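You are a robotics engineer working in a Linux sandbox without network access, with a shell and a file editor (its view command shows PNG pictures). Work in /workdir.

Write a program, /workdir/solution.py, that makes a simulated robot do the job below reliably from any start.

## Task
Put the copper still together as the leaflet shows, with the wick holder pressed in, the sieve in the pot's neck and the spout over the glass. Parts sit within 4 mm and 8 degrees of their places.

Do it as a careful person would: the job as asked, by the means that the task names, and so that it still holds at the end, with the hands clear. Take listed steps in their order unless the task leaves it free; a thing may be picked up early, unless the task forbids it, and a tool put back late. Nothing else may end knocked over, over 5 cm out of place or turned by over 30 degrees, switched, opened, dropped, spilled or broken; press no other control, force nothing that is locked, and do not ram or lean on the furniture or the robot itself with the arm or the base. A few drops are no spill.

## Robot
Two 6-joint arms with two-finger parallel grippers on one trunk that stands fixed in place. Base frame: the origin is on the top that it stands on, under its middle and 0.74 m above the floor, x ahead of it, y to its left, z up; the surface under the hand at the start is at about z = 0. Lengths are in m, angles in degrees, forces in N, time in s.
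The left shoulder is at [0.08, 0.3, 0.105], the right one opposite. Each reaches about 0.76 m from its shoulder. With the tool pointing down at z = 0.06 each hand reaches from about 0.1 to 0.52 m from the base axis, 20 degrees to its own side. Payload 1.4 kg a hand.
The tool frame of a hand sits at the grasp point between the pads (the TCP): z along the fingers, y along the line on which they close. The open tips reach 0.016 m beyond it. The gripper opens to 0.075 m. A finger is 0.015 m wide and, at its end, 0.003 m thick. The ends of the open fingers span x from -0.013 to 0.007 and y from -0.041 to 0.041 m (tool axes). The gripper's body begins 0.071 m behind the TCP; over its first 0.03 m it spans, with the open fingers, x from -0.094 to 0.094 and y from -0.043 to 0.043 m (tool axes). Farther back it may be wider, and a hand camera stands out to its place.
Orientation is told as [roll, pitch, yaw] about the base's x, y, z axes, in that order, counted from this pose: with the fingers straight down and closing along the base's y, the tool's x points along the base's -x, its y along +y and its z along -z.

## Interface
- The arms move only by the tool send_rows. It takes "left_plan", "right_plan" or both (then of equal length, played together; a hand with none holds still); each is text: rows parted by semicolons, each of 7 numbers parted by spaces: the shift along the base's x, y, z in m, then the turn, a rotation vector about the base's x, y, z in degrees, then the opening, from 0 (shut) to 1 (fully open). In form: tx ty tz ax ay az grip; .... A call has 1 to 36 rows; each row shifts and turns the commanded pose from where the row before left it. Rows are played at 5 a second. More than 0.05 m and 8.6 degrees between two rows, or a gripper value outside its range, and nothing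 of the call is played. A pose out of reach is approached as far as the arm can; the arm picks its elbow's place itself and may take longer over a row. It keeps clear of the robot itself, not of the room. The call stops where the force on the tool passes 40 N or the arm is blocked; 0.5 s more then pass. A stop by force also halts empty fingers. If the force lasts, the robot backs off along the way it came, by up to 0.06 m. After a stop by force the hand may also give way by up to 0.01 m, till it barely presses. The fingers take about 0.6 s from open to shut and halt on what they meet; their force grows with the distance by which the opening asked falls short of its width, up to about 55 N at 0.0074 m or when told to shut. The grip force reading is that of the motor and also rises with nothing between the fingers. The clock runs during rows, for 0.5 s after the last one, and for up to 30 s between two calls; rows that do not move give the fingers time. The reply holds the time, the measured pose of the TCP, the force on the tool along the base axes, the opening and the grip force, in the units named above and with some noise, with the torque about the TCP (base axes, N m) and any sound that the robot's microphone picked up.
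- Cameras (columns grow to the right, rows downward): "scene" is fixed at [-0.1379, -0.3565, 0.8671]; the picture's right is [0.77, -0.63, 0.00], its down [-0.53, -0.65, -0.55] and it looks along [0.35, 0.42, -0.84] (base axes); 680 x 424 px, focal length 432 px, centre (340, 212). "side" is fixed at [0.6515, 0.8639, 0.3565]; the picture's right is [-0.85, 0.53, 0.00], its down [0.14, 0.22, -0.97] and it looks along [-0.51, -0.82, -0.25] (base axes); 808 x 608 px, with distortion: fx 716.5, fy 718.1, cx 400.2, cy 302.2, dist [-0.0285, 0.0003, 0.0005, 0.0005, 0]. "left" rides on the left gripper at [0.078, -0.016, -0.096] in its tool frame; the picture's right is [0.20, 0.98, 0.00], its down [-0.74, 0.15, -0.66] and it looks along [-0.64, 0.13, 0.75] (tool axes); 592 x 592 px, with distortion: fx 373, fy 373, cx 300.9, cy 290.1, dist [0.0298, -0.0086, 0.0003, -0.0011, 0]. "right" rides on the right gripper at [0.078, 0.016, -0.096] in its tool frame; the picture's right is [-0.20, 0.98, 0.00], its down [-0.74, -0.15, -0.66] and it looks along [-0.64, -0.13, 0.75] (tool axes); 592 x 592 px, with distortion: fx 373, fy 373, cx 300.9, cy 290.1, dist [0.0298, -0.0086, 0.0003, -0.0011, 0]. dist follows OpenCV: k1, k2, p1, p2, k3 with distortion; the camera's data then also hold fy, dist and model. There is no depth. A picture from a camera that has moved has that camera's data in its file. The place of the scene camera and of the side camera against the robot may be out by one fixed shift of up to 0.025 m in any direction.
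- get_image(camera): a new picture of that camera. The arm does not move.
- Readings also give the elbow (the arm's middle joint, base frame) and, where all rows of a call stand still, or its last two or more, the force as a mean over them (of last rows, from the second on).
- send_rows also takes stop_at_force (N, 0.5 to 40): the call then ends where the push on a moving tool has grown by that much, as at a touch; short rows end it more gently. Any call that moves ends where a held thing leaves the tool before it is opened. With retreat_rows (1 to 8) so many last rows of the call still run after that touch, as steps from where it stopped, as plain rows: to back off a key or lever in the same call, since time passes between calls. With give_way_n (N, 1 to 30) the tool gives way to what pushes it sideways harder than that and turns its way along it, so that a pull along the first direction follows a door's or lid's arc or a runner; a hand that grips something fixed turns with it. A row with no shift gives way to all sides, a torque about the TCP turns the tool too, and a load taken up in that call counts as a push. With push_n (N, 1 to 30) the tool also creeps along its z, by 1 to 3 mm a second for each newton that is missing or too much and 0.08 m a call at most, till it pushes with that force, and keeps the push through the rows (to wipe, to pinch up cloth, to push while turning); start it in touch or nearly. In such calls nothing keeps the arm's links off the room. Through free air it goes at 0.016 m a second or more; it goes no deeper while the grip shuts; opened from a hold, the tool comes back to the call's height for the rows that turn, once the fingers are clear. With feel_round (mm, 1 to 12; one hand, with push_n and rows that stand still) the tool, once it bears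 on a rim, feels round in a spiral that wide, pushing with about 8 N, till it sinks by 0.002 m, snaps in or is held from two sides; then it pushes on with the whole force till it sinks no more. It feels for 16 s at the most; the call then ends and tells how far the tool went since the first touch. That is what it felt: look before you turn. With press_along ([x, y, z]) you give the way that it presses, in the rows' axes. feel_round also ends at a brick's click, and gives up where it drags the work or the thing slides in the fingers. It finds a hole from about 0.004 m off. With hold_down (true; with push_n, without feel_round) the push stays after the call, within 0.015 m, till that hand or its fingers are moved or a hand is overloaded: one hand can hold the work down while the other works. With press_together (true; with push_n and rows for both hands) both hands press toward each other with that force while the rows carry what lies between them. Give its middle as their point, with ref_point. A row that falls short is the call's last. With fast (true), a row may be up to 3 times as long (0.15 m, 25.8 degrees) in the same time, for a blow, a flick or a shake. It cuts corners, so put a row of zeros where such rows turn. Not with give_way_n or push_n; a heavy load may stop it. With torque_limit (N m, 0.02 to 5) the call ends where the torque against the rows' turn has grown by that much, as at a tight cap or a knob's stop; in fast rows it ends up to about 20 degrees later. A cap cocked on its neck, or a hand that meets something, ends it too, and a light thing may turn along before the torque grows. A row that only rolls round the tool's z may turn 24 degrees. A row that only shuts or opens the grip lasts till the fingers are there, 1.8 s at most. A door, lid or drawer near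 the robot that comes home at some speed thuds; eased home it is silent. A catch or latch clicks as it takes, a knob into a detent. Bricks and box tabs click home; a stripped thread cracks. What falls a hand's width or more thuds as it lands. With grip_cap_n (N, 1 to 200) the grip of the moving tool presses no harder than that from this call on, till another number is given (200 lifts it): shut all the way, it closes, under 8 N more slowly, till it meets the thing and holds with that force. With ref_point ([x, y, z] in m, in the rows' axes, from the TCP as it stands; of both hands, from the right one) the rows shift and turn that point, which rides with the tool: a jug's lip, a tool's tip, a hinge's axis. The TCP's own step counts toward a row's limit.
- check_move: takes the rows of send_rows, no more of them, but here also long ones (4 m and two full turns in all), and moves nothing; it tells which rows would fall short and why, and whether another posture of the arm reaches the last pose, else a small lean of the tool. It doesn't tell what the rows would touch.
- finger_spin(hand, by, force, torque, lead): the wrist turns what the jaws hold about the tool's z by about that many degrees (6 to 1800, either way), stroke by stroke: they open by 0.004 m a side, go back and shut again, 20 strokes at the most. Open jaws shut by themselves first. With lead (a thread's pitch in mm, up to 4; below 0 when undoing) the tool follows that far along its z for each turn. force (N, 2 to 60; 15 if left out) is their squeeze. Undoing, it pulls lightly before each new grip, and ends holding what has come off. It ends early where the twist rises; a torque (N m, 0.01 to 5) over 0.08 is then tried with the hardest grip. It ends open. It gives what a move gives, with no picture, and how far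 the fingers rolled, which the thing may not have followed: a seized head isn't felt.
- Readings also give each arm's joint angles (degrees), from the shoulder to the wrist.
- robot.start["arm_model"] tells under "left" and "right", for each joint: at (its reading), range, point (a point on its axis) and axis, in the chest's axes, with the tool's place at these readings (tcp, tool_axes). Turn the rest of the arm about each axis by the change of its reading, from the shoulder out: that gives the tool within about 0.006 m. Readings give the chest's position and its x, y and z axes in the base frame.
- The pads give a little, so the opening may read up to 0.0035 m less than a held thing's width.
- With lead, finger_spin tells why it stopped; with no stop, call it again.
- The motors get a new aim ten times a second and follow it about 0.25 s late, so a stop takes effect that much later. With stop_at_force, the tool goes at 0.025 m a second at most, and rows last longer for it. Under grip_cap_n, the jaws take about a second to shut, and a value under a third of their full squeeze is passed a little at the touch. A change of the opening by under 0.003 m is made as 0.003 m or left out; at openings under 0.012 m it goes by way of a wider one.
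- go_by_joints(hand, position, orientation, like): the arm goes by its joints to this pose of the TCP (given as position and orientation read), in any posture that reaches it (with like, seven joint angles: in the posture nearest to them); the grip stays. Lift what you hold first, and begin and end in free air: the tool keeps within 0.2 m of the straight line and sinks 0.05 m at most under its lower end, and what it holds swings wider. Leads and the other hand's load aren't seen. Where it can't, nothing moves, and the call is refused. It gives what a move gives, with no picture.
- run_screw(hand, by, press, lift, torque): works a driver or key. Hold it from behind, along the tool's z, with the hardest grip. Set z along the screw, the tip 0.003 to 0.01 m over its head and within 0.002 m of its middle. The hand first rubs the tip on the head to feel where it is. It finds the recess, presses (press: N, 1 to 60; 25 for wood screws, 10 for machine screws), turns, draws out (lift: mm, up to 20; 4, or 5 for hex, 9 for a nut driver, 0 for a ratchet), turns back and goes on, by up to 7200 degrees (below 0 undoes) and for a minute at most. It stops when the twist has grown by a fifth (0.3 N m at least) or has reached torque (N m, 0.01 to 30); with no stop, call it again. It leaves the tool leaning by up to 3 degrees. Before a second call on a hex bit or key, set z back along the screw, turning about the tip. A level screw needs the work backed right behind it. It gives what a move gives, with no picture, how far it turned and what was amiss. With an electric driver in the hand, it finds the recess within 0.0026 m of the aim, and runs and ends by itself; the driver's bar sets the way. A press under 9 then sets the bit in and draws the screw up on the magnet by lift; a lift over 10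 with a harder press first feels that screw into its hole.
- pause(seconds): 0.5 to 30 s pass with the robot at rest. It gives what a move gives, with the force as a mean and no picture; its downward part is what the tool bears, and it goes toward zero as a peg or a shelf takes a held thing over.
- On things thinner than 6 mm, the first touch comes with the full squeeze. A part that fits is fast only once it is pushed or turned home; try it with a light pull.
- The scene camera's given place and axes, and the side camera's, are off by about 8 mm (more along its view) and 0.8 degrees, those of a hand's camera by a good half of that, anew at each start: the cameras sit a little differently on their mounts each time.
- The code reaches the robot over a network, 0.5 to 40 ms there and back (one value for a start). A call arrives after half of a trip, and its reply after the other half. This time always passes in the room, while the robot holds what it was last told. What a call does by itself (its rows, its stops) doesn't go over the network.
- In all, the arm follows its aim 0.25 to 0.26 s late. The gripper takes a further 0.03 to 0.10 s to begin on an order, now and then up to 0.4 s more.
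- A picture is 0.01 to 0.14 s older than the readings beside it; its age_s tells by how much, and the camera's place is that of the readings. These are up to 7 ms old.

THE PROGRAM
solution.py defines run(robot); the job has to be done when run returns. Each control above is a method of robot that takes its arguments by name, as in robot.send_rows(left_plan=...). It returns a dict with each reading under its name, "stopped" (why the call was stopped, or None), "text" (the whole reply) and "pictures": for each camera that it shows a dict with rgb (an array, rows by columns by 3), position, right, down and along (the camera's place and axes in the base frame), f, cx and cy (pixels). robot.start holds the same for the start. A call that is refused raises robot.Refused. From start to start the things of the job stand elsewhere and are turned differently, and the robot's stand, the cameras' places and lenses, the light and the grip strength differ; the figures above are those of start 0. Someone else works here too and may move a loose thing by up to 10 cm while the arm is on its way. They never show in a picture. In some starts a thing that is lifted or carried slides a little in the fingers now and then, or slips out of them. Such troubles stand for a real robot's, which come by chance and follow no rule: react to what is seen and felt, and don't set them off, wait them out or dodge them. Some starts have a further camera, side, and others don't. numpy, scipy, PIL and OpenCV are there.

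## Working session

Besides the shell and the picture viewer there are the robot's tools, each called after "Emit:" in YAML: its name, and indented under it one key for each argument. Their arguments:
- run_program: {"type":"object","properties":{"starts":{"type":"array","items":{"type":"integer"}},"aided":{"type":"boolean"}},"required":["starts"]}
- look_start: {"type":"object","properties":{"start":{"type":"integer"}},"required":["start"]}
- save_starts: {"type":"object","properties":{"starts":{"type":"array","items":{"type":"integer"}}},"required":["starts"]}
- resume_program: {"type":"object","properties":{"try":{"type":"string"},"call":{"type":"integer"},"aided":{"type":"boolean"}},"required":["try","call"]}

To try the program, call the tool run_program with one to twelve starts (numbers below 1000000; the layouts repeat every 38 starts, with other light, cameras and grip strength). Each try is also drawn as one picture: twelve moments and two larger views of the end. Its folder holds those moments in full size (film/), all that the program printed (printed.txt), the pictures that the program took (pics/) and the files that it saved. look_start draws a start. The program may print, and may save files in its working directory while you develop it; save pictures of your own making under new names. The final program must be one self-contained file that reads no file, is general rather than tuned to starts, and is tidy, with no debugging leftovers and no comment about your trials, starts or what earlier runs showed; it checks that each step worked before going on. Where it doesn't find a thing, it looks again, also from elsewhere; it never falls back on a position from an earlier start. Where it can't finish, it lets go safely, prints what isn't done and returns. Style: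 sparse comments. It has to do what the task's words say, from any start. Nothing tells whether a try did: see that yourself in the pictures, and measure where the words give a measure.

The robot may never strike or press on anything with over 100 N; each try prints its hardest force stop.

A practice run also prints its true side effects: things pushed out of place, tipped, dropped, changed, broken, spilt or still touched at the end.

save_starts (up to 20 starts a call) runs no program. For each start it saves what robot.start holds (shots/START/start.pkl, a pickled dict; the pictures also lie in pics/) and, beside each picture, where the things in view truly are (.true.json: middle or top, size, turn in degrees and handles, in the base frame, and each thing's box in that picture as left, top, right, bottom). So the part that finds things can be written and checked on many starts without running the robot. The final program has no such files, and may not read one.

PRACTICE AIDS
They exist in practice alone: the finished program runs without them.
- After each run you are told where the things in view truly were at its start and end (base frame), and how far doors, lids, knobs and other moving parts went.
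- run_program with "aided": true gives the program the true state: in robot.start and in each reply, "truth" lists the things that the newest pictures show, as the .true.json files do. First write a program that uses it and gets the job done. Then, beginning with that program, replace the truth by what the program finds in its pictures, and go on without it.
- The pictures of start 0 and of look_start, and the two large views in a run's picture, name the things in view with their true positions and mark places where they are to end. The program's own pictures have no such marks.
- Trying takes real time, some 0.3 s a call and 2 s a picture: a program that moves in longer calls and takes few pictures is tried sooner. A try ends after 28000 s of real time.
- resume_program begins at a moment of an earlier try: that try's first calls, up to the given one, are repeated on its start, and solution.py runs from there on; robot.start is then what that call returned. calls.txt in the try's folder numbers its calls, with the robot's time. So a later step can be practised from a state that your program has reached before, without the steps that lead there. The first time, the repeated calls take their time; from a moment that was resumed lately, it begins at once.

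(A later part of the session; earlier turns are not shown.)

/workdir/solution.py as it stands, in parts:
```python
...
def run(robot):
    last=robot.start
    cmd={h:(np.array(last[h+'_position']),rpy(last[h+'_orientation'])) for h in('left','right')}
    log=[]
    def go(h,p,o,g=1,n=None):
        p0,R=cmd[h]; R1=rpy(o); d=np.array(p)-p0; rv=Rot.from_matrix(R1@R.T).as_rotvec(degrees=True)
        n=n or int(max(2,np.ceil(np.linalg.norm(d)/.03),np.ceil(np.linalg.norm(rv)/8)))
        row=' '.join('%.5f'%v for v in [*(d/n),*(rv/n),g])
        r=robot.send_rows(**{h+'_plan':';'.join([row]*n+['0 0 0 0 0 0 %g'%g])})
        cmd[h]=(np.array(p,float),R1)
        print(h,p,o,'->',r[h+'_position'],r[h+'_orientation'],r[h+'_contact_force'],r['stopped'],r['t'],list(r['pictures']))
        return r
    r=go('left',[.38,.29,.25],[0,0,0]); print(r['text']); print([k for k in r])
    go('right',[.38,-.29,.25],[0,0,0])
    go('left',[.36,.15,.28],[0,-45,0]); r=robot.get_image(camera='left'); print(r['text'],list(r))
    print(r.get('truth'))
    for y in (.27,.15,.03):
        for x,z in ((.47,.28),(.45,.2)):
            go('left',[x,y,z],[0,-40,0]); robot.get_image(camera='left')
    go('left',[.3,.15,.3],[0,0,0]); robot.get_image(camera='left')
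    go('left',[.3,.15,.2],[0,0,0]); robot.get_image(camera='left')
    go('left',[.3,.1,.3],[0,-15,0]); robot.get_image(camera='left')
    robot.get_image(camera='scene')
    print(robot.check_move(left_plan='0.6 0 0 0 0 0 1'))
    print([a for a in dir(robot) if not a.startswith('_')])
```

View /workdir/runs/004_start0/film.png

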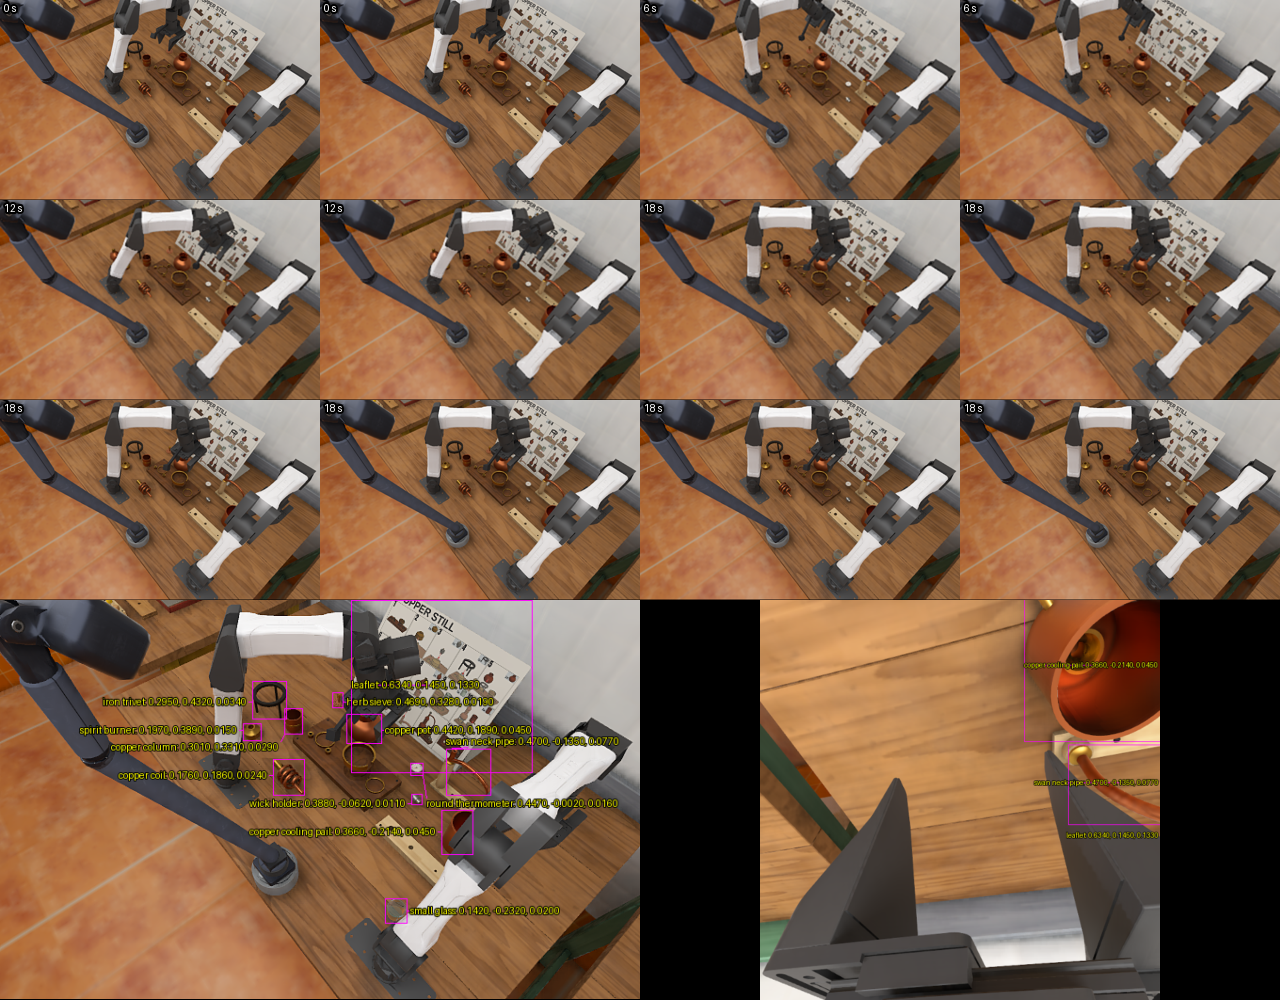

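```bash
cd /workdir; python3 -c "
import cv2,numpy as np
ims=[cv2.imread(f'runs/004_start0/pics/{n:03d}_left.png')[::-1,::-1] for n in (4,7,9,11,13,16)]
cv2.imwrite('tmp/a.jpg',np.vstack([np.hstack(ims[:3]),np.hstack(ims[3:])]))"
```

```text
(no output)
```

View /workdir/tmp/a.jpg

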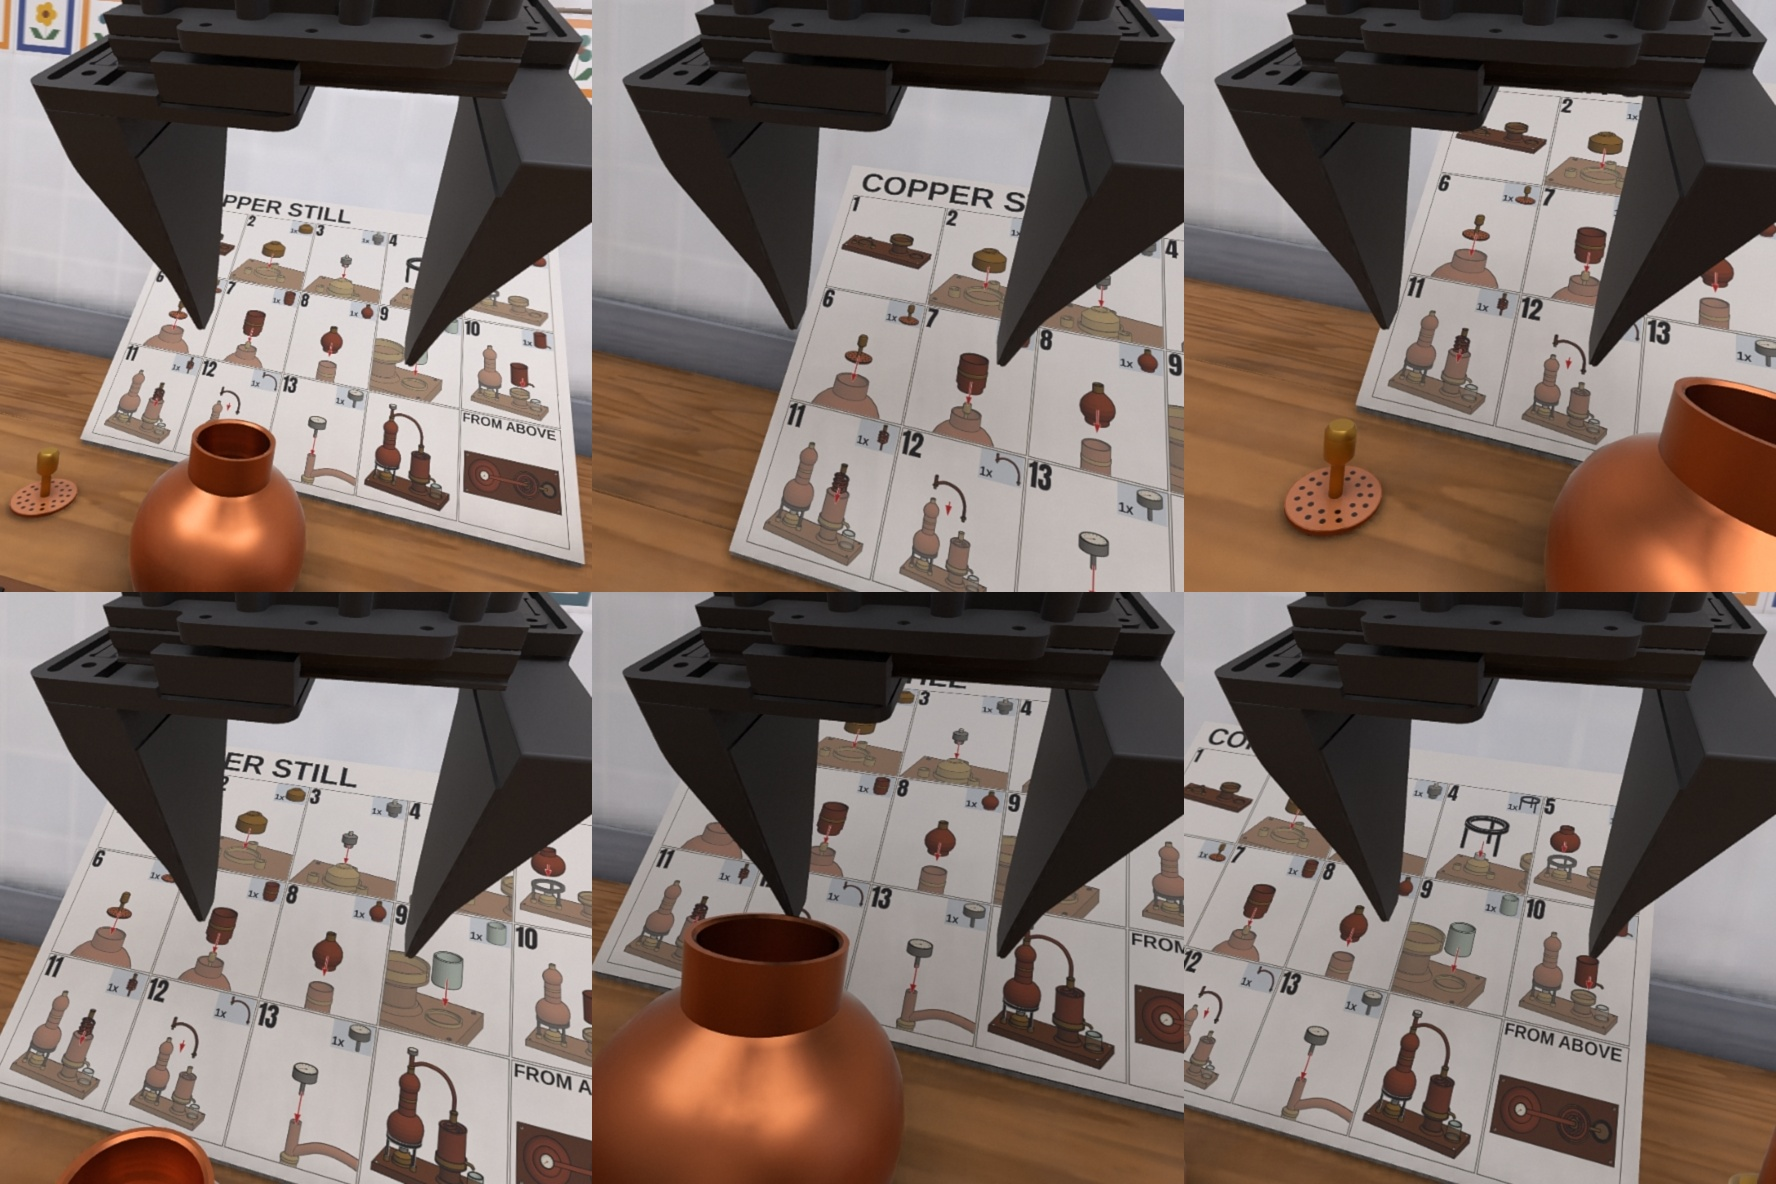

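```bash
cd /workdir
cat > dev/kin.py <<'EOF'
import numpy as np
from scipy.spatial.transform import Rotation as Rot

DOWN = np.diag([-1.0, 1.0, -1.0])
SIDE = {'left': 1.0, 'right': -1.0}
UPPER, FORE, FORE_BEND, WRIST, TOOL_Z, TOOL_X = 0.264, 0.25224, np.radians(13.76), 0.074, 0.1663, 0.044
LIMITS = np.radians([[-148, -88, 2, -88, -88, -118], [148, 118, 175, 88, 88, 118]])


def unit(v):
    v = np.asarray(v, float)
    return v / np.maximum(np.linalg.norm(v, axis=-1, keepdims=True), 1e-12)


def rot(v):
    return Rot.from_rotvec(v).as_matrix()


def rotvec(R):
    return Rot.from_matrix(R).as_rotvec()


def pose(R=None, p=(0, 0, 0)):
    p = np.asarray(p, float)
    R = np.eye(3) if R is None else np.asarray(R, float)
    T = np.zeros(np.broadcast_shapes(R.shape[:-2], p.shape[:-1]) + (4, 4))
    T[..., :3, :3], T[..., :3, 3], T[..., 3, 3] = R, p, 1
    return T


def inv(T):
    R = np.swapaxes(T[..., :3, :3], -1, -2)
    return pose(R, -(R @ T[..., :3, 3:])[..., 0])


def apply(T, pts):
    return np.asarray(pts) @ np.swapaxes(T[..., :3, :3], -1, -2) + (T[..., None, :3, 3] if T.ndim > 2 else T[:3, 3])


def chain(hand, q):
    """Joint points, joint axes and tool pose for joint angles q (..., 6)."""
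    q = np.asarray(q, float)
    c, s = np.cos(q[..., 0]), np.sin(q[..., 0])
    out = np.stack([c, s, 0 * c], -1)
    n = np.stack([-s, c, 0 * c], -1)
    up = np.zeros_like(out) + [0, 0, 1]

    def way(a):
        return out * np.sin(a)[..., None] + up * np.cos(a)[..., None]
    foot = np.zeros_like(out) + [0.06, 0.3 * SIDE[hand], 0.105]
    shoulder = foot + 0.02 * out
    elbow = shoulder + UPPER * way(q[..., 1])
    wrist = elbow + FORE * way(q[..., 1] + q[..., 2] - FORE_BEND)
    d = way(q[..., 1] + q[..., 2] + q[..., 3])
    knuckle = wrist + WRIST * d
    x0 = np.cross(n, d)
    z = d * np.cos(q[..., 4:5]) + n * np.sin(q[..., 4:5])
    y0 = np.cross(z, x0)
    x = x0 * np.cos(q[..., 5:6]) + y0 * np.sin(q[..., 5:6])
    T = pose(np.stack([x, np.cross(z, x), z], -1), knuckle + TOOL_Z * z + TOOL_X * x)
    return (np.stack([foot, shoulder, elbow, wrist, knuckle, knuckle], -2),
            np.stack([up, n, n, n, -x0, z], -2), T)


def fk(hand, q):
    return chain(hand, q)[2]


def ik(hand, T):
    """Joint angles for tool poses T (..., 4, 4), and their least distance from a limit."""
    x, z, p = T[..., :3, 0], T[..., :3, 2], T[..., :3, 3]
    k = p - TOOL_Z * z - TOOL_X * x - [0.06, 0.3 * SIDE[hand], 0.105]
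    q0 = np.arctan2(k[..., 1], k[..., 0])
    out = np.stack([np.cos(q0), np.sin(q0), 0 * q0], -1)
    n = np.stack([-np.sin(q0), np.cos(q0), 0 * q0], -1)
    q4 = np.arcsin(np.clip((z * n).sum(-1), -1, 1))
    a = np.arctan2((z * out).sum(-1), z[..., 2]) % (2 * np.pi)
    r = (k * out).sum(-1) - 0.02 - WRIST * np.sin(a)
    h = k[..., 2] - WRIST * np.cos(a)
    c = (r * r + h * h - UPPER ** 2 - FORE ** 2) / (2 * UPPER * FORE)
    bend = np.arccos(np.clip(c, -1, 1))
    q1 = np.arctan2(r, h) - np.arctan2(FORE * np.sin(bend), UPPER + FORE * np.cos(bend))
    q2 = bend + FORE_BEND
    d = out * np.sin(a)[..., None] + np.array([0, 0, 1]) * np.cos(a)[..., None]
    x0 = np.cross(n, d)
    q5 = np.arctan2((x * np.cross(z, x0)).sum(-1), (x * x0).sum(-1))
    q = np.stack([q0, q1, q2, a - q1 - q2, q4, q5], -1)
    room = np.minimum(q - LIMITS[0], LIMITS[1] - q).min(-1)
    return q, np.minimum(room, np.where(c > 0.9, 0.9 - c, bend - 0.45))


def jacobian(hand, q):
    pts, axes, T = chain(hand, q)
    return np.concatenate([np.cross(axes, T[..., None, :3, 3] - pts), axes], -1).swapaxes(-1, -2)


def read_pose(reply, hand):
    R = Rot.from_euler('xyz', reply[hand + '_orientation'], degrees=True).as_matrix() @ DOWN
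    return pose(R, reply[hand + '_position'])
EOF
cd dev; python3 -c "
from kin import *
import pickle
np.set_printoptions(precision=4,suppress=True,linewidth=150)
for s in range(6):
    d=pickle.load(open(f'../shots/{s}/start.pkl','rb'))
    for h in SIDE:
        T=read_pose(d,h); q,m=ik(h,T)
        print(h,np.degrees(q),d['arm_model'][h]['at'],np.abs(fk(h,q)-T).max())
        p=d['pictures'][h]; C=pose(np.stack([p['right'],p['down'],p['along']],1),p['position']); X=inv(T)@C
        print('   ',X[:3,3],X[:3,:3].T.ravel(),p['cx'],p['cy'],p['dist'])
"
```

```text
left [-0.4921 25.0091 76.2819 79.3017 -0.7062 -0.5922] [0.53, 25.04, 0.0, 76.23, 79.32, 89.32, 0.67] 4.510281037539698e-16
    [ 0.0782 -0.0171 -0.0966] [ 0.2039  0.9789 -0.0006 -0.738   0.1534 -0.6572 -0.6433  0.1345  0.7537] 300.9 290.1 [ 0.0298 -0.0086  0.0003 -0.0011  0.    ]
right [ 0.443  26.1005 73.5561 81.6367  0.7123  0.5429] [0.43, 26.13, 0.0, 73.58, 81.61, 89.29, 0.57] 4.544975507059235e-16
    [ 0.0781  0.0157 -0.096 ] [-0.2032  0.9791 -0.0005 -0.7387 -0.1537 -0.6564 -0.6426 -0.133   0.7544] 300.9 290.1 [ 0.0298 -0.0086  0.0003 -0.0011  0.    ]
left [-0.5068 25.2028 73.5066 81.6831 -0.7042 -0.6069] [0.52, 25.2, 0.0, 73.58, 81.61, 89.28, 0.64] 8.248610128269718e-16
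    [ 0.0776 -0.0163 -0.0964] [ 0.2042  0.9789 -0.0014 -0.7398  0.1533 -0.6552 -0.6411  0.1348  0.7555] 300.9 290.1 [ 0.0298 -0.0086  0.0003 -0.0011  0.    ]
right [ 0.477  25.1483 74.6874 80.3584  0.5023  0.677 ] [0.48, 25.2, 0.0, 74.62, 80.39, 89.51, 0.64] 2.220446049250313e-16
    [ 0.0779  0.0164 -0.096 ] [-0.2014  0.9795 -0.0004 -0.7405 -0.1525 -0.6546 -0.6413 -0.1316  0.7559] 300.9 290.1 [ 0.0298 -0.0086  0.0003 -0.0011  0.    ]
left [-0.4753 25.142  75.5164 80.0355 -0.607  -0.5753] [0.49, 25.14, 0.0, 75.53, 80.01, 89.37, 0.63] 4.0072112295064244e-16
    [ 0.0776 -0.0167 -0.0967] [ 0.2037  0.979   0.0005 -0.7381  0.1538 -0.6568 -0.6432  0.1334  0.754 ] 300.9 290.1 [ 0.0298 -0.0086  0.0003 -0.0011  0.    ]
right [ 0.4315 25.6221 73.701  81.4702  0.6088  0.6315] [0.43, 25.66, 0.0, 73.65, 81.52, 89.4, 0.65] 3.365363543395006e-16
    [ 0.0779  0.0161 -0.0962] [-0.2029  0.9793  0.0004 -0.7389 -0.1527 -0.6564 -0.6427 -0.1334  0.7544] 300.9 290.1 [ 0.0298 -0.0086  0.0003 -0.0011  0.    ]
left [-0.5377 25.0935 76.1517 79.0458 -0.8033 -0.6378] [0.53, 25.12, 0.0, 76.14, 79.08, 89.24, 0.63] 3.3046482217358175e-16
    [ 0.0786 -0.0167 -0.0966] [ 0.2029  0.9791 -0.0021 -0.7377  0.1513 -0.658  -0.6441  0.1351  0.753 ] 300.9 290.1 [ 0.0298 -0.0086  0.0003 -0.0011  0.    ]
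right [ 0.5479 26.0978 73.7127 81.6815  0.6195  0.7477] [0.54, 26.12, 0.0, 73.68, 81.69, 89.34, 0.73] 7.91033905045424e-16
    [ 0.0782  0.0158 -0.0955] [-0.2028  0.9793 -0.0028 -0.7371 -0.1546 -0.6578 -0.6445 -0.1313  0.7533] 300.9 290.1 [ 0.0298 -0.0086  0.0003 -0.0011  0.    ]
left [-0.5517 25.1706 74.7423 80.8805 -0.5105 -0.7516] [0.54, 25.19, 0.0, 74.7, 80.93, 89.49, 0.72] 2.1684043449710089e-16
    [ 0.0741 -0.0158 -0.0918] [ 0.2029  0.9793  0.0001 -0.7388  0.1532 -0.6563 -0.6427  0.1332  0.7545] 300.9 290.1 [ 0.0298 -0.0086  0.0003 -0.0011  0.    ]
right [12.0638 25.0709 73.7925 81.314   1.1569 11.2658] [12.07, 25.05, 0.0, 73.78, 81.34, 88.85, 11.31] 2.220446049250313e-16
    [ 0.078   0.0159 -0.0961] [-0.2031  0.9791  0.0002 -0.7385 -0.153  -0.6566 -0.643  -0.1335  0.7542] 300.9 290.1 [ 0.0298 -0.0086  0.0003 -0.0011  0.    ]
left [-0.4492 24.8941 77.4514 78.1477 -0.6056 -0.6492] [0.46, 24.97, 0.0, 77.33, 78.24, 89.42, 0.64] 8.170547571850761e-16
    [ 0.0783 -0.0156 -0.0969] [ 0.2031  0.9792 -0.0017 -0.7397  0.1521 -0.6557 -0.6417  0.1344  0.7551] 300.9 290.1 [ 0.0298 -0.0086  0.0003 -0.0011  0.    ]
right [ 0.5213 26.02   73.8233 81.0479  0.6128  0.8212] [0.5, 26.01, 0.0, 73.89, 80.95, 89.35, 0.8] 3.122502256758253e-16
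    [ 0.0788  0.0163 -0.0955] [-0.2026  0.9793 -0.0014 -0.7388 -0.1538 -0.6562 -0.6428 -0.1319  0.7546] 300.9 290.1 [ 0.0298 -0.0086  0.0003 -0.0011  0.    ]
```

```bash
cd /workdir; df -h /workdir /tmp | cat; cat > dev/ex.py <<'EOF'
"""Exploration helpers (development only)."""
import pickle, time, os
from kin import *
def mount(hand):
    s=SIDE[hand]
    R=np.array([[.2031*s,.9792,0],[-.7389,.1533*s,-.6562],[-.6425,.1333*s,.7546]]).T
    u,_,vt=np.linalg.svd(R)
    return pose(u@vt,[.078,-.016*s,-.096])
BODY=np.array([[x,y,z] for x in(-.1,.1) for y in(-.05,.05) for z in(-.07,-.12)]+[[0,.045,.016],[0,-.045,.016],[.1,0,-.08]])
class Ex:
    def __init__(s,robot):
        s.r=robot; s.last=robot.start; s.log=[]; s.g={'left':1,'right':1}
        s.cmd={h:read_pose(robot.start,h) for h in SIDE}
    def rows(s,h,Ts,g=None,still=1,**kw):
        g=s.g[h] if g is None else g; s.g[h]=g
        rows=[];P=s.cmd[h]
        for T in Ts:
            rows.append(' '.join('%.6f'%v for v in [*(T[:3,3]-P[:3,3]),*np.degrees(rotvec(T[:3,:3]@P[:3,:3].T)),g])); P=T
        rows+=['0 0 0 0 0 0 %g'%g]*still
        while rows:
            r=s.r.send_rows(**{h+'_plan':';'.join(rows[:36])},**kw); rows=rows[36:]
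        s.cmd[h]=P; s.last=r
        extra=[l for l in r['text'].split('\n') if 'reach' in l or 'stop' in l or 'sound' in l]
        if r['stopped'] or extra: print(h,r['stopped'],extra)
        s.log.append(('move',h,P.copy(),{k:v for k,v in r.items() if k!='pictures'}))
        return r
    def goq(s,h,q1,**kw):
        q0=ik(h,s.cmd[h])[0]
        for n in range(1,100):
            Ts=fk(h,q0+(q1-q0)*np.linspace(0,1,n+1)[:,None])
            if np.linalg.norm(np.diff(Ts[:,:3,3],axis=0),axis=1).max()<.04 and np.linalg.norm(rotvec(Ts[1:,:3,:3]@Ts[:-1,:3,:3].swapaxes(1,2)),axis=1).max()<.14: break
        return s.rows(h,Ts[1:],**kw)
    def line(s,h,T,step=.03,**kw):
        P=s.cmd[h]; d=T[:3,3]-P[:3,3]; w=rotvec(T[:3,:3]@P[:3,:3].T)
        n=int(max(1,np.ceil(np.linalg.norm(d)/step),np.ceil(np.linalg.norm(w)/.13)))
        return s.rows(h,[pose(rot(w*k/n)@P[:3,:3],P[:3,3]+d*k/n) for k in range(1,n+1)],**kw)
    def pic(s,c,tag=''):
        r=s.r.get_image(camera=c); p=r['pictures'][c]
        s.log.append(('pic',c,tag,{k:v for k,v in p.items() if k!='rgb'},{k:v for k,v in s.last.items() if k!='pictures'},r.get('truth'),s.cmd.get(c)))
        return p
    def save(s): pickle.dump(s.log,open('log.pkl','wb'))
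def safe(h,q,zmin=.125):
    T=fk(h,q); P=apply(T,BODY)
    return (P[...,2].min(-1)>zmin)&((P[...,0]<.5)|(P[...,2]>.29)).all(-1)&(P[...,0].max(-1)<.62)&(np.hypot(P[...,0]-.0,P[...,1]).min(-1)>.13)&(np.hypot(P[...,0]-.06,P[...,1]-.3*SIDE[h]).min(-1)>.13)
def path_safe(h,q0,q1,zmin=.115): return safe(h,q0+(q1-q0)*np.linspace(0,1,15)[:,None],zmin).all()
def views(h,target,rng,n=200000,dist=(.15,.4),zmin=.125):
    q=np.radians(rng.uniform([-110,-40,30,-20,-60,-110],[110,80,140,84,60,110],(n,6)))
    C=fk(h,q)@mount(h); v=apply(inv(C),np.array([target]))[:,0]; d=np.linalg.norm(v,axis=1)
    ok=(v[:,2]>0)&(abs(v[:,0]/v[:,2])<.2)&(v[:,1]/v[:,2]<-.3)&(v[:,1]/v[:,2]>-.5)&(d>dist[0])&(d<dist[1])
    q=q[ok]; return q[safe(h,q,zmin)]
PARK={h:np.radians([50*SIDE[h],-10,75,70,0,0]) for h in SIDE}
EOF
cat > solution.py <<'EOF'
import sys; sys.path.insert(0,'/workdir/dev')
from ex import *
def run(robot):
    print(os.getcwd(),os.cpu_count()); t0=time.time()
    e=Ex(robot); rng=np.random.default_rng(0)
    for h in SIDE:
        e.goq(h,np.radians([0,15,70,70,0,0])); e.goq(h,PARK[h])
    print('real',time.time()-t0)
    h='left'
    e.goq(h,np.radians([0,15,70,60,0,0]))
    for ax in range(3):
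        for sg in (1,-1):
            for k in range(10):
                T=e.cmd[h].copy(); T[ax,3]+=.0015*sg; r=e.rows(h,[T],still=0)
    print('real',time.time()-t0)
    for h in SIDE:
        Q=views(h,[.32,.1,0],rng,600000); print(len(Q))
        e.goq(h,np.radians([0,15,70,60,0,0]))
        for k in range(30):
            q0=ik(h,e.cmd[h])[0]
            for q in Q[rng.permutation(len(Q))]:
                if path_safe(h,q0,q): break
            e.goq(h,q,still=2); e.pic(h)
        e.goq(h,np.radians([0,15,70,60,0,0])); e.goq(h,PARK[h])
        print('real',time.time()-t0)
    e.pic('scene'); e.pic('side')
    e.save()
EOF
```

```text
Filesystem      Size  Used Avail Use% Mounted on
/dev/vda        252G  1.7G   80G   2% /
/dev/vda        252G  1.7G   80G   2% /
```

Emit:
run_program:
  starts: [0]
  aided: true

```text
start 0: the program ran to its end; ended at 252 s after 193 calls; force stops 0; side effects: none; picture: runs/005_start0/film.png
truly, at the start (base frame, m): spirit burner middle [0.197, 0.389, 0.015], turned 69.0 degrees; iron trivet middle [0.295, 0.432, 0.034], turned -178.0 degrees; copper pot middle [0.442, 0.19, 0.045], turned -54.0 degrees; herb sieve middle [0.469, 0.328, 0.019], turned -72.0 degrees; copper column middle [0.301, 0.331, 0.029], turned -139.0 degrees; copper onion dome middle [0.185, 0.478, 0.037], turned -72.0 degrees; small glass middle [0.142, -0.232, 0.02], turned -20.0 degrees; copper cooling pail middle [0.366, -0.214, 0.045], turned -148.0 degrees; copper coil middle [0.176, 0.186, 0.024], turned 177.0 degrees; swan neck pipe middle [0.47, -0.135, 0.077], turned -90.0 degrees; round thermometer middle [0.447, -0.002, 0.016], turned -55.0 degrees; wick holder middle [0.388, -0.062, 0.011], turned -98.0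 degrees; leaflet middle [0.634, 0.145, 0.133], turned -91.0 degrees
truly, at the end (base frame, m): spirit burner middle [0.197, 0.389, 0.015], turned 69.0 degrees; iron trivet middle [0.295, 0.432, 0.034], turned -178.0 degrees; copper pot middle [0.442, 0.19, 0.045], turned -54.0 degrees; herb sieve middle [0.469, 0.328, 0.019], turned -72.0 degrees; copper column middle [0.301, 0.331, 0.029], turned -139.0 degrees; copper onion dome middle [0.185, 0.478, 0.037], turned -72.0 degrees; small glass middle [0.142, -0.232, 0.02], turned -20.0 degrees; copper cooling pail middle [0.366, -0.214, 0.045], turned -148.0 degrees; copper coil middle [0.176, 0.186, 0.024], turned 177.0 degrees; swan neck pipe middle [0.47, -0.134, 0.077], turned -90.0 degrees; round thermometer middle [0.447, -0.002, 0.016], turned -55.0 degrees; wick holder middle [0.388, -0.062, 0.011], turned -98.0 degrees; oak stave middle [0.285, -0.793, 0.048], turned -180.0 degrees; oak stave middle [0.375, -0.793, 0.048], turned -180.0 degrees; oak stave middle [0.285, -0.858, 0.048], turned -180.0 degrees; oak stave middle [0.375, -0.858, 0.048], turned -180.0 degrees
/workdir/runs/005_start0 2
real 6.714211463928223
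real 41.49213242530823
91
real 126.34772872924805
117
real 245.44141006469727
```

```bash
cd /workdir; ls runs; cat runs/*5_start0/printed.txt | cut -c1-300
```

```text
002_start1
004_start0
005_start0
/workdir/runs/005_start0 2
real 6.714211463928223
real 41.49213242530823
91
real 126.34772872924805
117
real 245.44141006469727
```

```bash
cd /workdir; cat > dev/mont.py <<'EOF'
import cv2,numpy as np,glob,sys
def mont(ims,cols,out,size=None,labels=None):
    o=[]
    for i,im in enumerate(ims):
        if isinstance(im,str): im=cv2.imread(im)
        im=np.ascontiguousarray(im)
        if size: im=cv2.resize(im,size if isinstance(size,tuple) else (size,size),interpolation=cv2.INTER_AREA if (size if not isinstance(size,tuple) else size[0])<im.shape[1] else cv2.INTER_CUBIC)
        if labels: cv2.putText(im,str(labels[i]),(4,18),0,.6,(0,255,0),2)
        o.append(im)
    while len(o)%cols: o.append(0*o[0])
    cv2.imwrite(out,np.vstack([np.hstack(o[i:i+cols]) for i in range(0,len(o),cols)]))
if __name__=='__main__':
    f=sys.argv[4:]
    mont([cv2.imread(x)[::-1,::-1] if ('left' in x or 'right' in x) else cv2.imread(x) for x in f],int(sys.argv[2]),sys.argv[1],int(sys.argv[3]),[x.split('/')[-1][:-4] for x in f])
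EOF
python3 dev/mont.py tmp/a.jpg 4 440 $(ls runs/005_start0/pics/*left.png | sed -n '2,13p'); cd dev; python3 -c "
from ex import *
np.set_printoptions(precision=2,suppress=True,linewidth=170)
L=pickle.load(open('../runs/005_start0/log.pkl','rb'))
for l in L[4:66:2]+L[66:130]:
    if l[0]!='move': continue
    h=l[1]; T=read_pose(l[3],h); q=ik(h,T)[0]; qc=ik(h,l[2])[0]
    w=np.r_[l[3][h+'_contact_force'],l[3][h+'_ft_torque']]
    print((T[:3,3]-l[2][:3,3])*1e3,np.degrees(q-qc),jacobian(h,q).T@w)
"
```

```text
[-6.26 -1.4  -3.35] [-0.08 -0.82  1.48  0.25 -0.25 -0.07] [ 0.06 -0.21  0.13  0.28  0.06  0.09]
[-3.86 -1.   -0.85] [-0.02 -0.7   0.98  0.02 -0.29 -0.02] [0.29 0.28 0.61 0.48 0.11 0.04]
[-2.36 -0.8   0.55] [ 0.01 -0.54  0.58 -0.04 -0.31  0.01] [-0.21  0.52  0.77  0.47 -0.09  0.02]
[-1.56 -0.4   2.25] [ 0.06 -0.65  0.49 -0.24 -0.27 -0.04] [ 0.14 -0.15  0.11  0.19  0.06  0.01]
[-1.16 -0.8   1.95] [ 0.01 -0.7   0.68 -0.48 -0.31  0.01] [-0.25 -0.05  0.44  0.5  -0.08  0.01]
[-1.06 -1.4   1.45] [-0.08 -0.73  0.85 -0.62 -0.25 -0.06] [0.12 0.26 0.91 0.79 0.02 0.  ]
[ 1.84 -0.8   1.95] [ 0.01  0.08 -0.36 -0.22 -0.31  0.01] [-0.3  -0.29 -0.54 -0.41 -0.13 -0.05]
[ 2.94 -0.8  -2.25] [ 0.01  0.78 -0.59  0.01 -0.31  0.01] [-0.18 -0.34 -0.55 -0.39 -0.07 -0.02]
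[ 1.24 -0.4  -4.75] [ 0.06  0.81 -0.27  0.26 -0.28 -0.04] [ 0.1  -0.09 -0.58 -0.57  0.05  0.01]
[ 1.24 -0.6  -5.05] [ 0.04  0.89 -0.34  0.34 -0.32  0.03] [-0.17 -0.11 -0.58 -0.53 -0.08 -0.03]
[ 1.64 -0.9  -4.75] [-0.    1.13 -0.74  0.61 -0.3  -0.  ] [-0.01 -0.38 -0.47 -0.23 -0.02 -0.  ]
[ 0.44 -2.3  -5.15] [-0.25  0.79 -0.21  0.41 -0.04 -0.37] [-0.05 -0.06 -0.77 -0.75 -0.03 -0.02]
[ 0.54 -2.3  -5.05] [-0.32  0.82 -0.27  0.45  0.16 -0.5 ] [ 0.05 -0.36 -0.44 -0.25  0.   -0.02]
[ 0.34 -2.2  -5.15] [-0.38  0.75 -0.16  0.4   0.34 -0.47] [-0.14 -0.12 -0.02  0.08 -0.03 -0.07]
[ 0.24 -0.5  -4.85] [-0.26  0.75 -0.23  0.46  0.58 -0.36] [-0.06  0.18 -0.3  -0.42 -0.02 -0.06]
[ 0.24 -0.8  -5.05] [-0.31  0.73 -0.15  0.4   0.62 -0.4 ] [-0.04 -0.18 -0.63 -0.54 -0.03 -0.04]
[-0.16  1.2  -5.15] [ 0.01  0.64 -0.01  0.36  0.43 -0.14] [-0.14  0.09 -0.06 -0.1  -0.05 -0.01]
[ 0.14  2.6  -5.15] [ 0.25  0.73 -0.13  0.39  0.18  0.22] [-0.08  0.03 -0.14 -0.17 -0.02  0.03]
[ 0.04  2.3  -5.05] [ 0.27  0.71 -0.12  0.42 -0.06  0.57] [-0.   -0.03 -0.32 -0.28  0.   -0.01]
[ 0.04  1.7  -4.85] [ 0.29  0.72 -0.19  0.47 -0.33  0.66] [-0.23  0.01  0.08  0.08 -0.08  0.04]
[-0.06  0.9  -4.75] [ 0.26  0.7  -0.19  0.49 -0.52  0.63] [ 0.23  0.09 -0.05 -0.11  0.09  0.09]
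[ 0.44 -0.1  -6.85] [ 0.11  0.42  0.76 -0.38 -0.44  0.5 ] [0.08 0.69 0.68 0.27 0.   0.08]
[ 0.94 -0.1  -4.55] [ 0.11  0.17  0.75 -0.62 -0.45  0.5 ] [ 0.02  0.22  0.4   0.28 -0.    0.01]
[ 0.34 -0.5  -2.65] [ 0.05 -0.05  0.67 -0.51 -0.41  0.45] [0.06 0.61 0.9  0.55 0.03 0.04]
[-0.26 -0.6  -0.75] [ 0.02 -0.37  0.76 -0.58 -0.34  0.34] [0.6  0.3  0.5  0.32 0.21 0.09]
[-0.86 -0.7   1.45] [ 0.   -0.66  0.72 -0.57 -0.33  0.33] [0.22 0.19 0.55 0.48 0.08 0.06]
[-0.66 -0.4   4.05] [ 0.05 -0.33 -0.34  0.17 -0.36  0.37] [ 0.01 -0.13 -0.22 -0.15  0.01  0.03]
[-1.36 -0.6   1.85] [ 0.02  0.07 -0.64  0.76 -0.34  0.34] [0.09 0.04 0.2  0.2  0.03 0.01]
[-0.76  0.3   0.35] [ 0.15  0.3  -0.65  0.75 -0.41  0.46] [-0.2   0.23 -0.29 -0.46 -0.08  0.01]
[-0.26 -0.5  -0.35] [ 0.03  0.47 -0.74  0.77 -0.34  0.35] [-0.08 -0.34 -0.62 -0.44 -0.06 -0.03]
[ 0.04 -0.4  -2.85] [ 0.04  0.77 -0.7   0.82 -0.35  0.37] [ 0.03 -0.45 -0.74 -0.52 -0.01  0.  ]
[3.77 1.25 0.16] [-0.07  0.7  -0.71 -0.24  0.41 -0.44] [-0.35 -0.07 -0.46 -0.33 -0.29  0.05]
[ 1.61  0.07 -3.83] [ 0.7   0.37  0.52 -0.42 -0.59  0.17] [-0.    0.34  0.59  0.23 -0.06 -0.06]
[-1.59  2.26  3.31] [-0.01 -0.53 -0.32  0.45  0.59 -0.29] [-0.09 -0.16 -0.26 -0.04 -0.06 -0.03]
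[3.13 0.33 3.91] [-0.12 -0.39 -0.57 -0.13  0.46  0.81] [-0.15 -0.07 -0.12 -0.1  -0.1   0.01]
[ 1.89 -2.74 -5.52] [ 0.64  0.7   0.52 -0.74 -1.   -0.08] [ 0.03  0.26  0.07 -0.19 -0.02  0.  ]
[-1.87  1.96  4.58] [ 0.06 -0.85 -0.19  0.71  0.27  0.73] [-0.1  -0.41 -0.56 -0.17 -0.05  0.01]
[-1.38 -0.4  -0.96] [-0.03 -0.59  0.61 -0.59 -0.55  0.2 ] [ 0.14  0.27  0.55  0.19 -0.11 -0.03]
[-0.75  0.98 -0.3 ] [-0.11  0.29 -0.34  0.46  0.47 -0.48] [-0.   -0.11 -0.32 -0.15 -0.04  0.03]
[ 1.41 -1.04 -5.5 ] [ 0.41  0.3   0.98 -0.66 -0.55  0.58] [-0.01  0.22  0.27  0.02 -0.05 -0.  ]
[0.03 1.73 4.84] [ 0.23 -0.22 -0.87  0.8   0.12 -0.05] [ 0.03 -0.35 -0.26  0.11  0.06  0.  ]
[-0.61 -0.94 -1.69] [-0.08 -0.26  0.51 -0.55 -0.29  0.28] [ 0.13 -0.03  0.2   0.19  0.06  0.04]
[ 0.91 -1.04 -3.1 ] [-0.75  0.54  0.35 -0.27  0.95 -0.84] [-0.03  0.3   0.37  0.02 -0.08 -0.03]
[-1.27  1.73  3.91] [ 0.07 -0.58 -0.5   0.86  0.38  0.58] [ 0.06 -0.03 -0.36 -0.31  0.02  0.08]
[-0.69  0.17 -4.23] [ 0.48  0.11  0.66 -0.17 -0.74 -0.24] [-0.1   0.23  0.45  0.18 -0.16 -0.06]
[-1.01  2.07  2.4 ] [ 0.25 -0.99  0.08  0.24 -0.54  0.43] [-0.01  0.05  0.04  0.04  0.01  0.05]
[-1.    2.45 -0.59] [-0.11 -0.45  0.72 -0.03  0.49  0.49] [ 0.29  0.4   0.84  0.47  0.01 -0.06]
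[ 1.92 -2.5  -2.16] [ 0.33  0.33  0.   -0.73 -0.49  0.58] [ 0.02 -0.04 -0.32 -0.28  0.09  0.07]
[-1.15  1.12 -2.88] [-0.17 -0.24  0.67 -0.33  0.55  0.71] [-0.19  0.02 -0.17 -0.18 -0.07 -0.02]
[-1.31 -1.49 -0.08] [-0.11  0.65 -0.6   0.6  -0.51  0.14] [ 0.04 -0.15 -0.28 -0.08 -0.06 -0.04]
[2.   1.62 1.19] [ 0.21  0.05 -0.47 -0.05  0.46 -0.18] [ 0.14  0.08 -0.43 -0.33 -0.08 -0.09]
[-4.7   0.21 -0.51] [ 0.11 -0.81  0.99  0.09 -0.56  0.19] [ 0.03 -0.04  0.36  0.37  0.08  0.05]
[-2.52  0.02 -7.13] [ 0.08  0.47  1.11 -0.13 -0.53  0.42] [0.08 0.41 0.6  0.14 0.23 0.03]
[-0.47 -1.15  0.3 ] [ 0.05 -0.23  0.28 -0.28 -0.5  -0.66] [-0.12  0.07  0.54  0.47 -0.09  0.07]
[ 1.89  0.51 -0.58] [ 0.    0.6  -0.5   0.47  0.59 -0.63] [-0.12 -0.07 -0.29 -0.19 -0.06 -0.05]
[ 1.58  1.22 -0.65] [-0.22  0.33 -0.41 -0.41  0.61  0.39] [-0.06 -0.1  -0.1   0.   -0.08  0.01]
[-3.45  1.33 -2.09] [ 0.05 -0.31  0.58  0.49 -0.36 -0.53] [0.06 0.18 0.6  0.37 0.14 0.08]
[-1.34  0.29 -1.11] [ 0.15 -0.58  0.88 -0.64 -0.49  0.51] [-0.16  0.2   0.3   0.11 -0.09  0.05]
[ 0.67 -0.25 -1.87] [-0.35  0.78 -0.54  0.43  0.59  0.59] [ 0.22 -0.01 -0.35 -0.23  0.02 -0.05]
[-0.87  1.25 -1.2 ] [ 0.36 -0.82  1.13 -0.83 -0.62 -0.22] [ 0.14 -0.04  0.63  0.62  0.03  0.02]
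[ 0.   -1.85 -0.69] [-0.54  0.54 -0.29  0.06  0.67 -0.73] [-0.17  0.32 -0.14 -0.36 -0.08  0.06]
[-5.96  1.1   0.15] [-0.08 -0.69  0.56  0.82  0.38  0.76] [0.03 0.42 0.93 0.74 0.03 0.02]
[2.16 3.89 1.82] [-0.04  0.6  -0.64 -0.46  0.31  0.18] [-0.13  0.18 -0.09 -0.22 -0.08 -0.04]
[-4.26  2.7   0.65] [ 0.13 -0.55  0.38  0.57  0.58  0.03] [ 0.08  0.5   0.8   0.53  0.04 -0.01]
[ 2.36  0.87 -0.89] [-0.07  0.35 -0.04 -0.41 -0.34  0.28] [ 0.13 -0.55 -0.81 -0.41 -0.01 -0.06]
```

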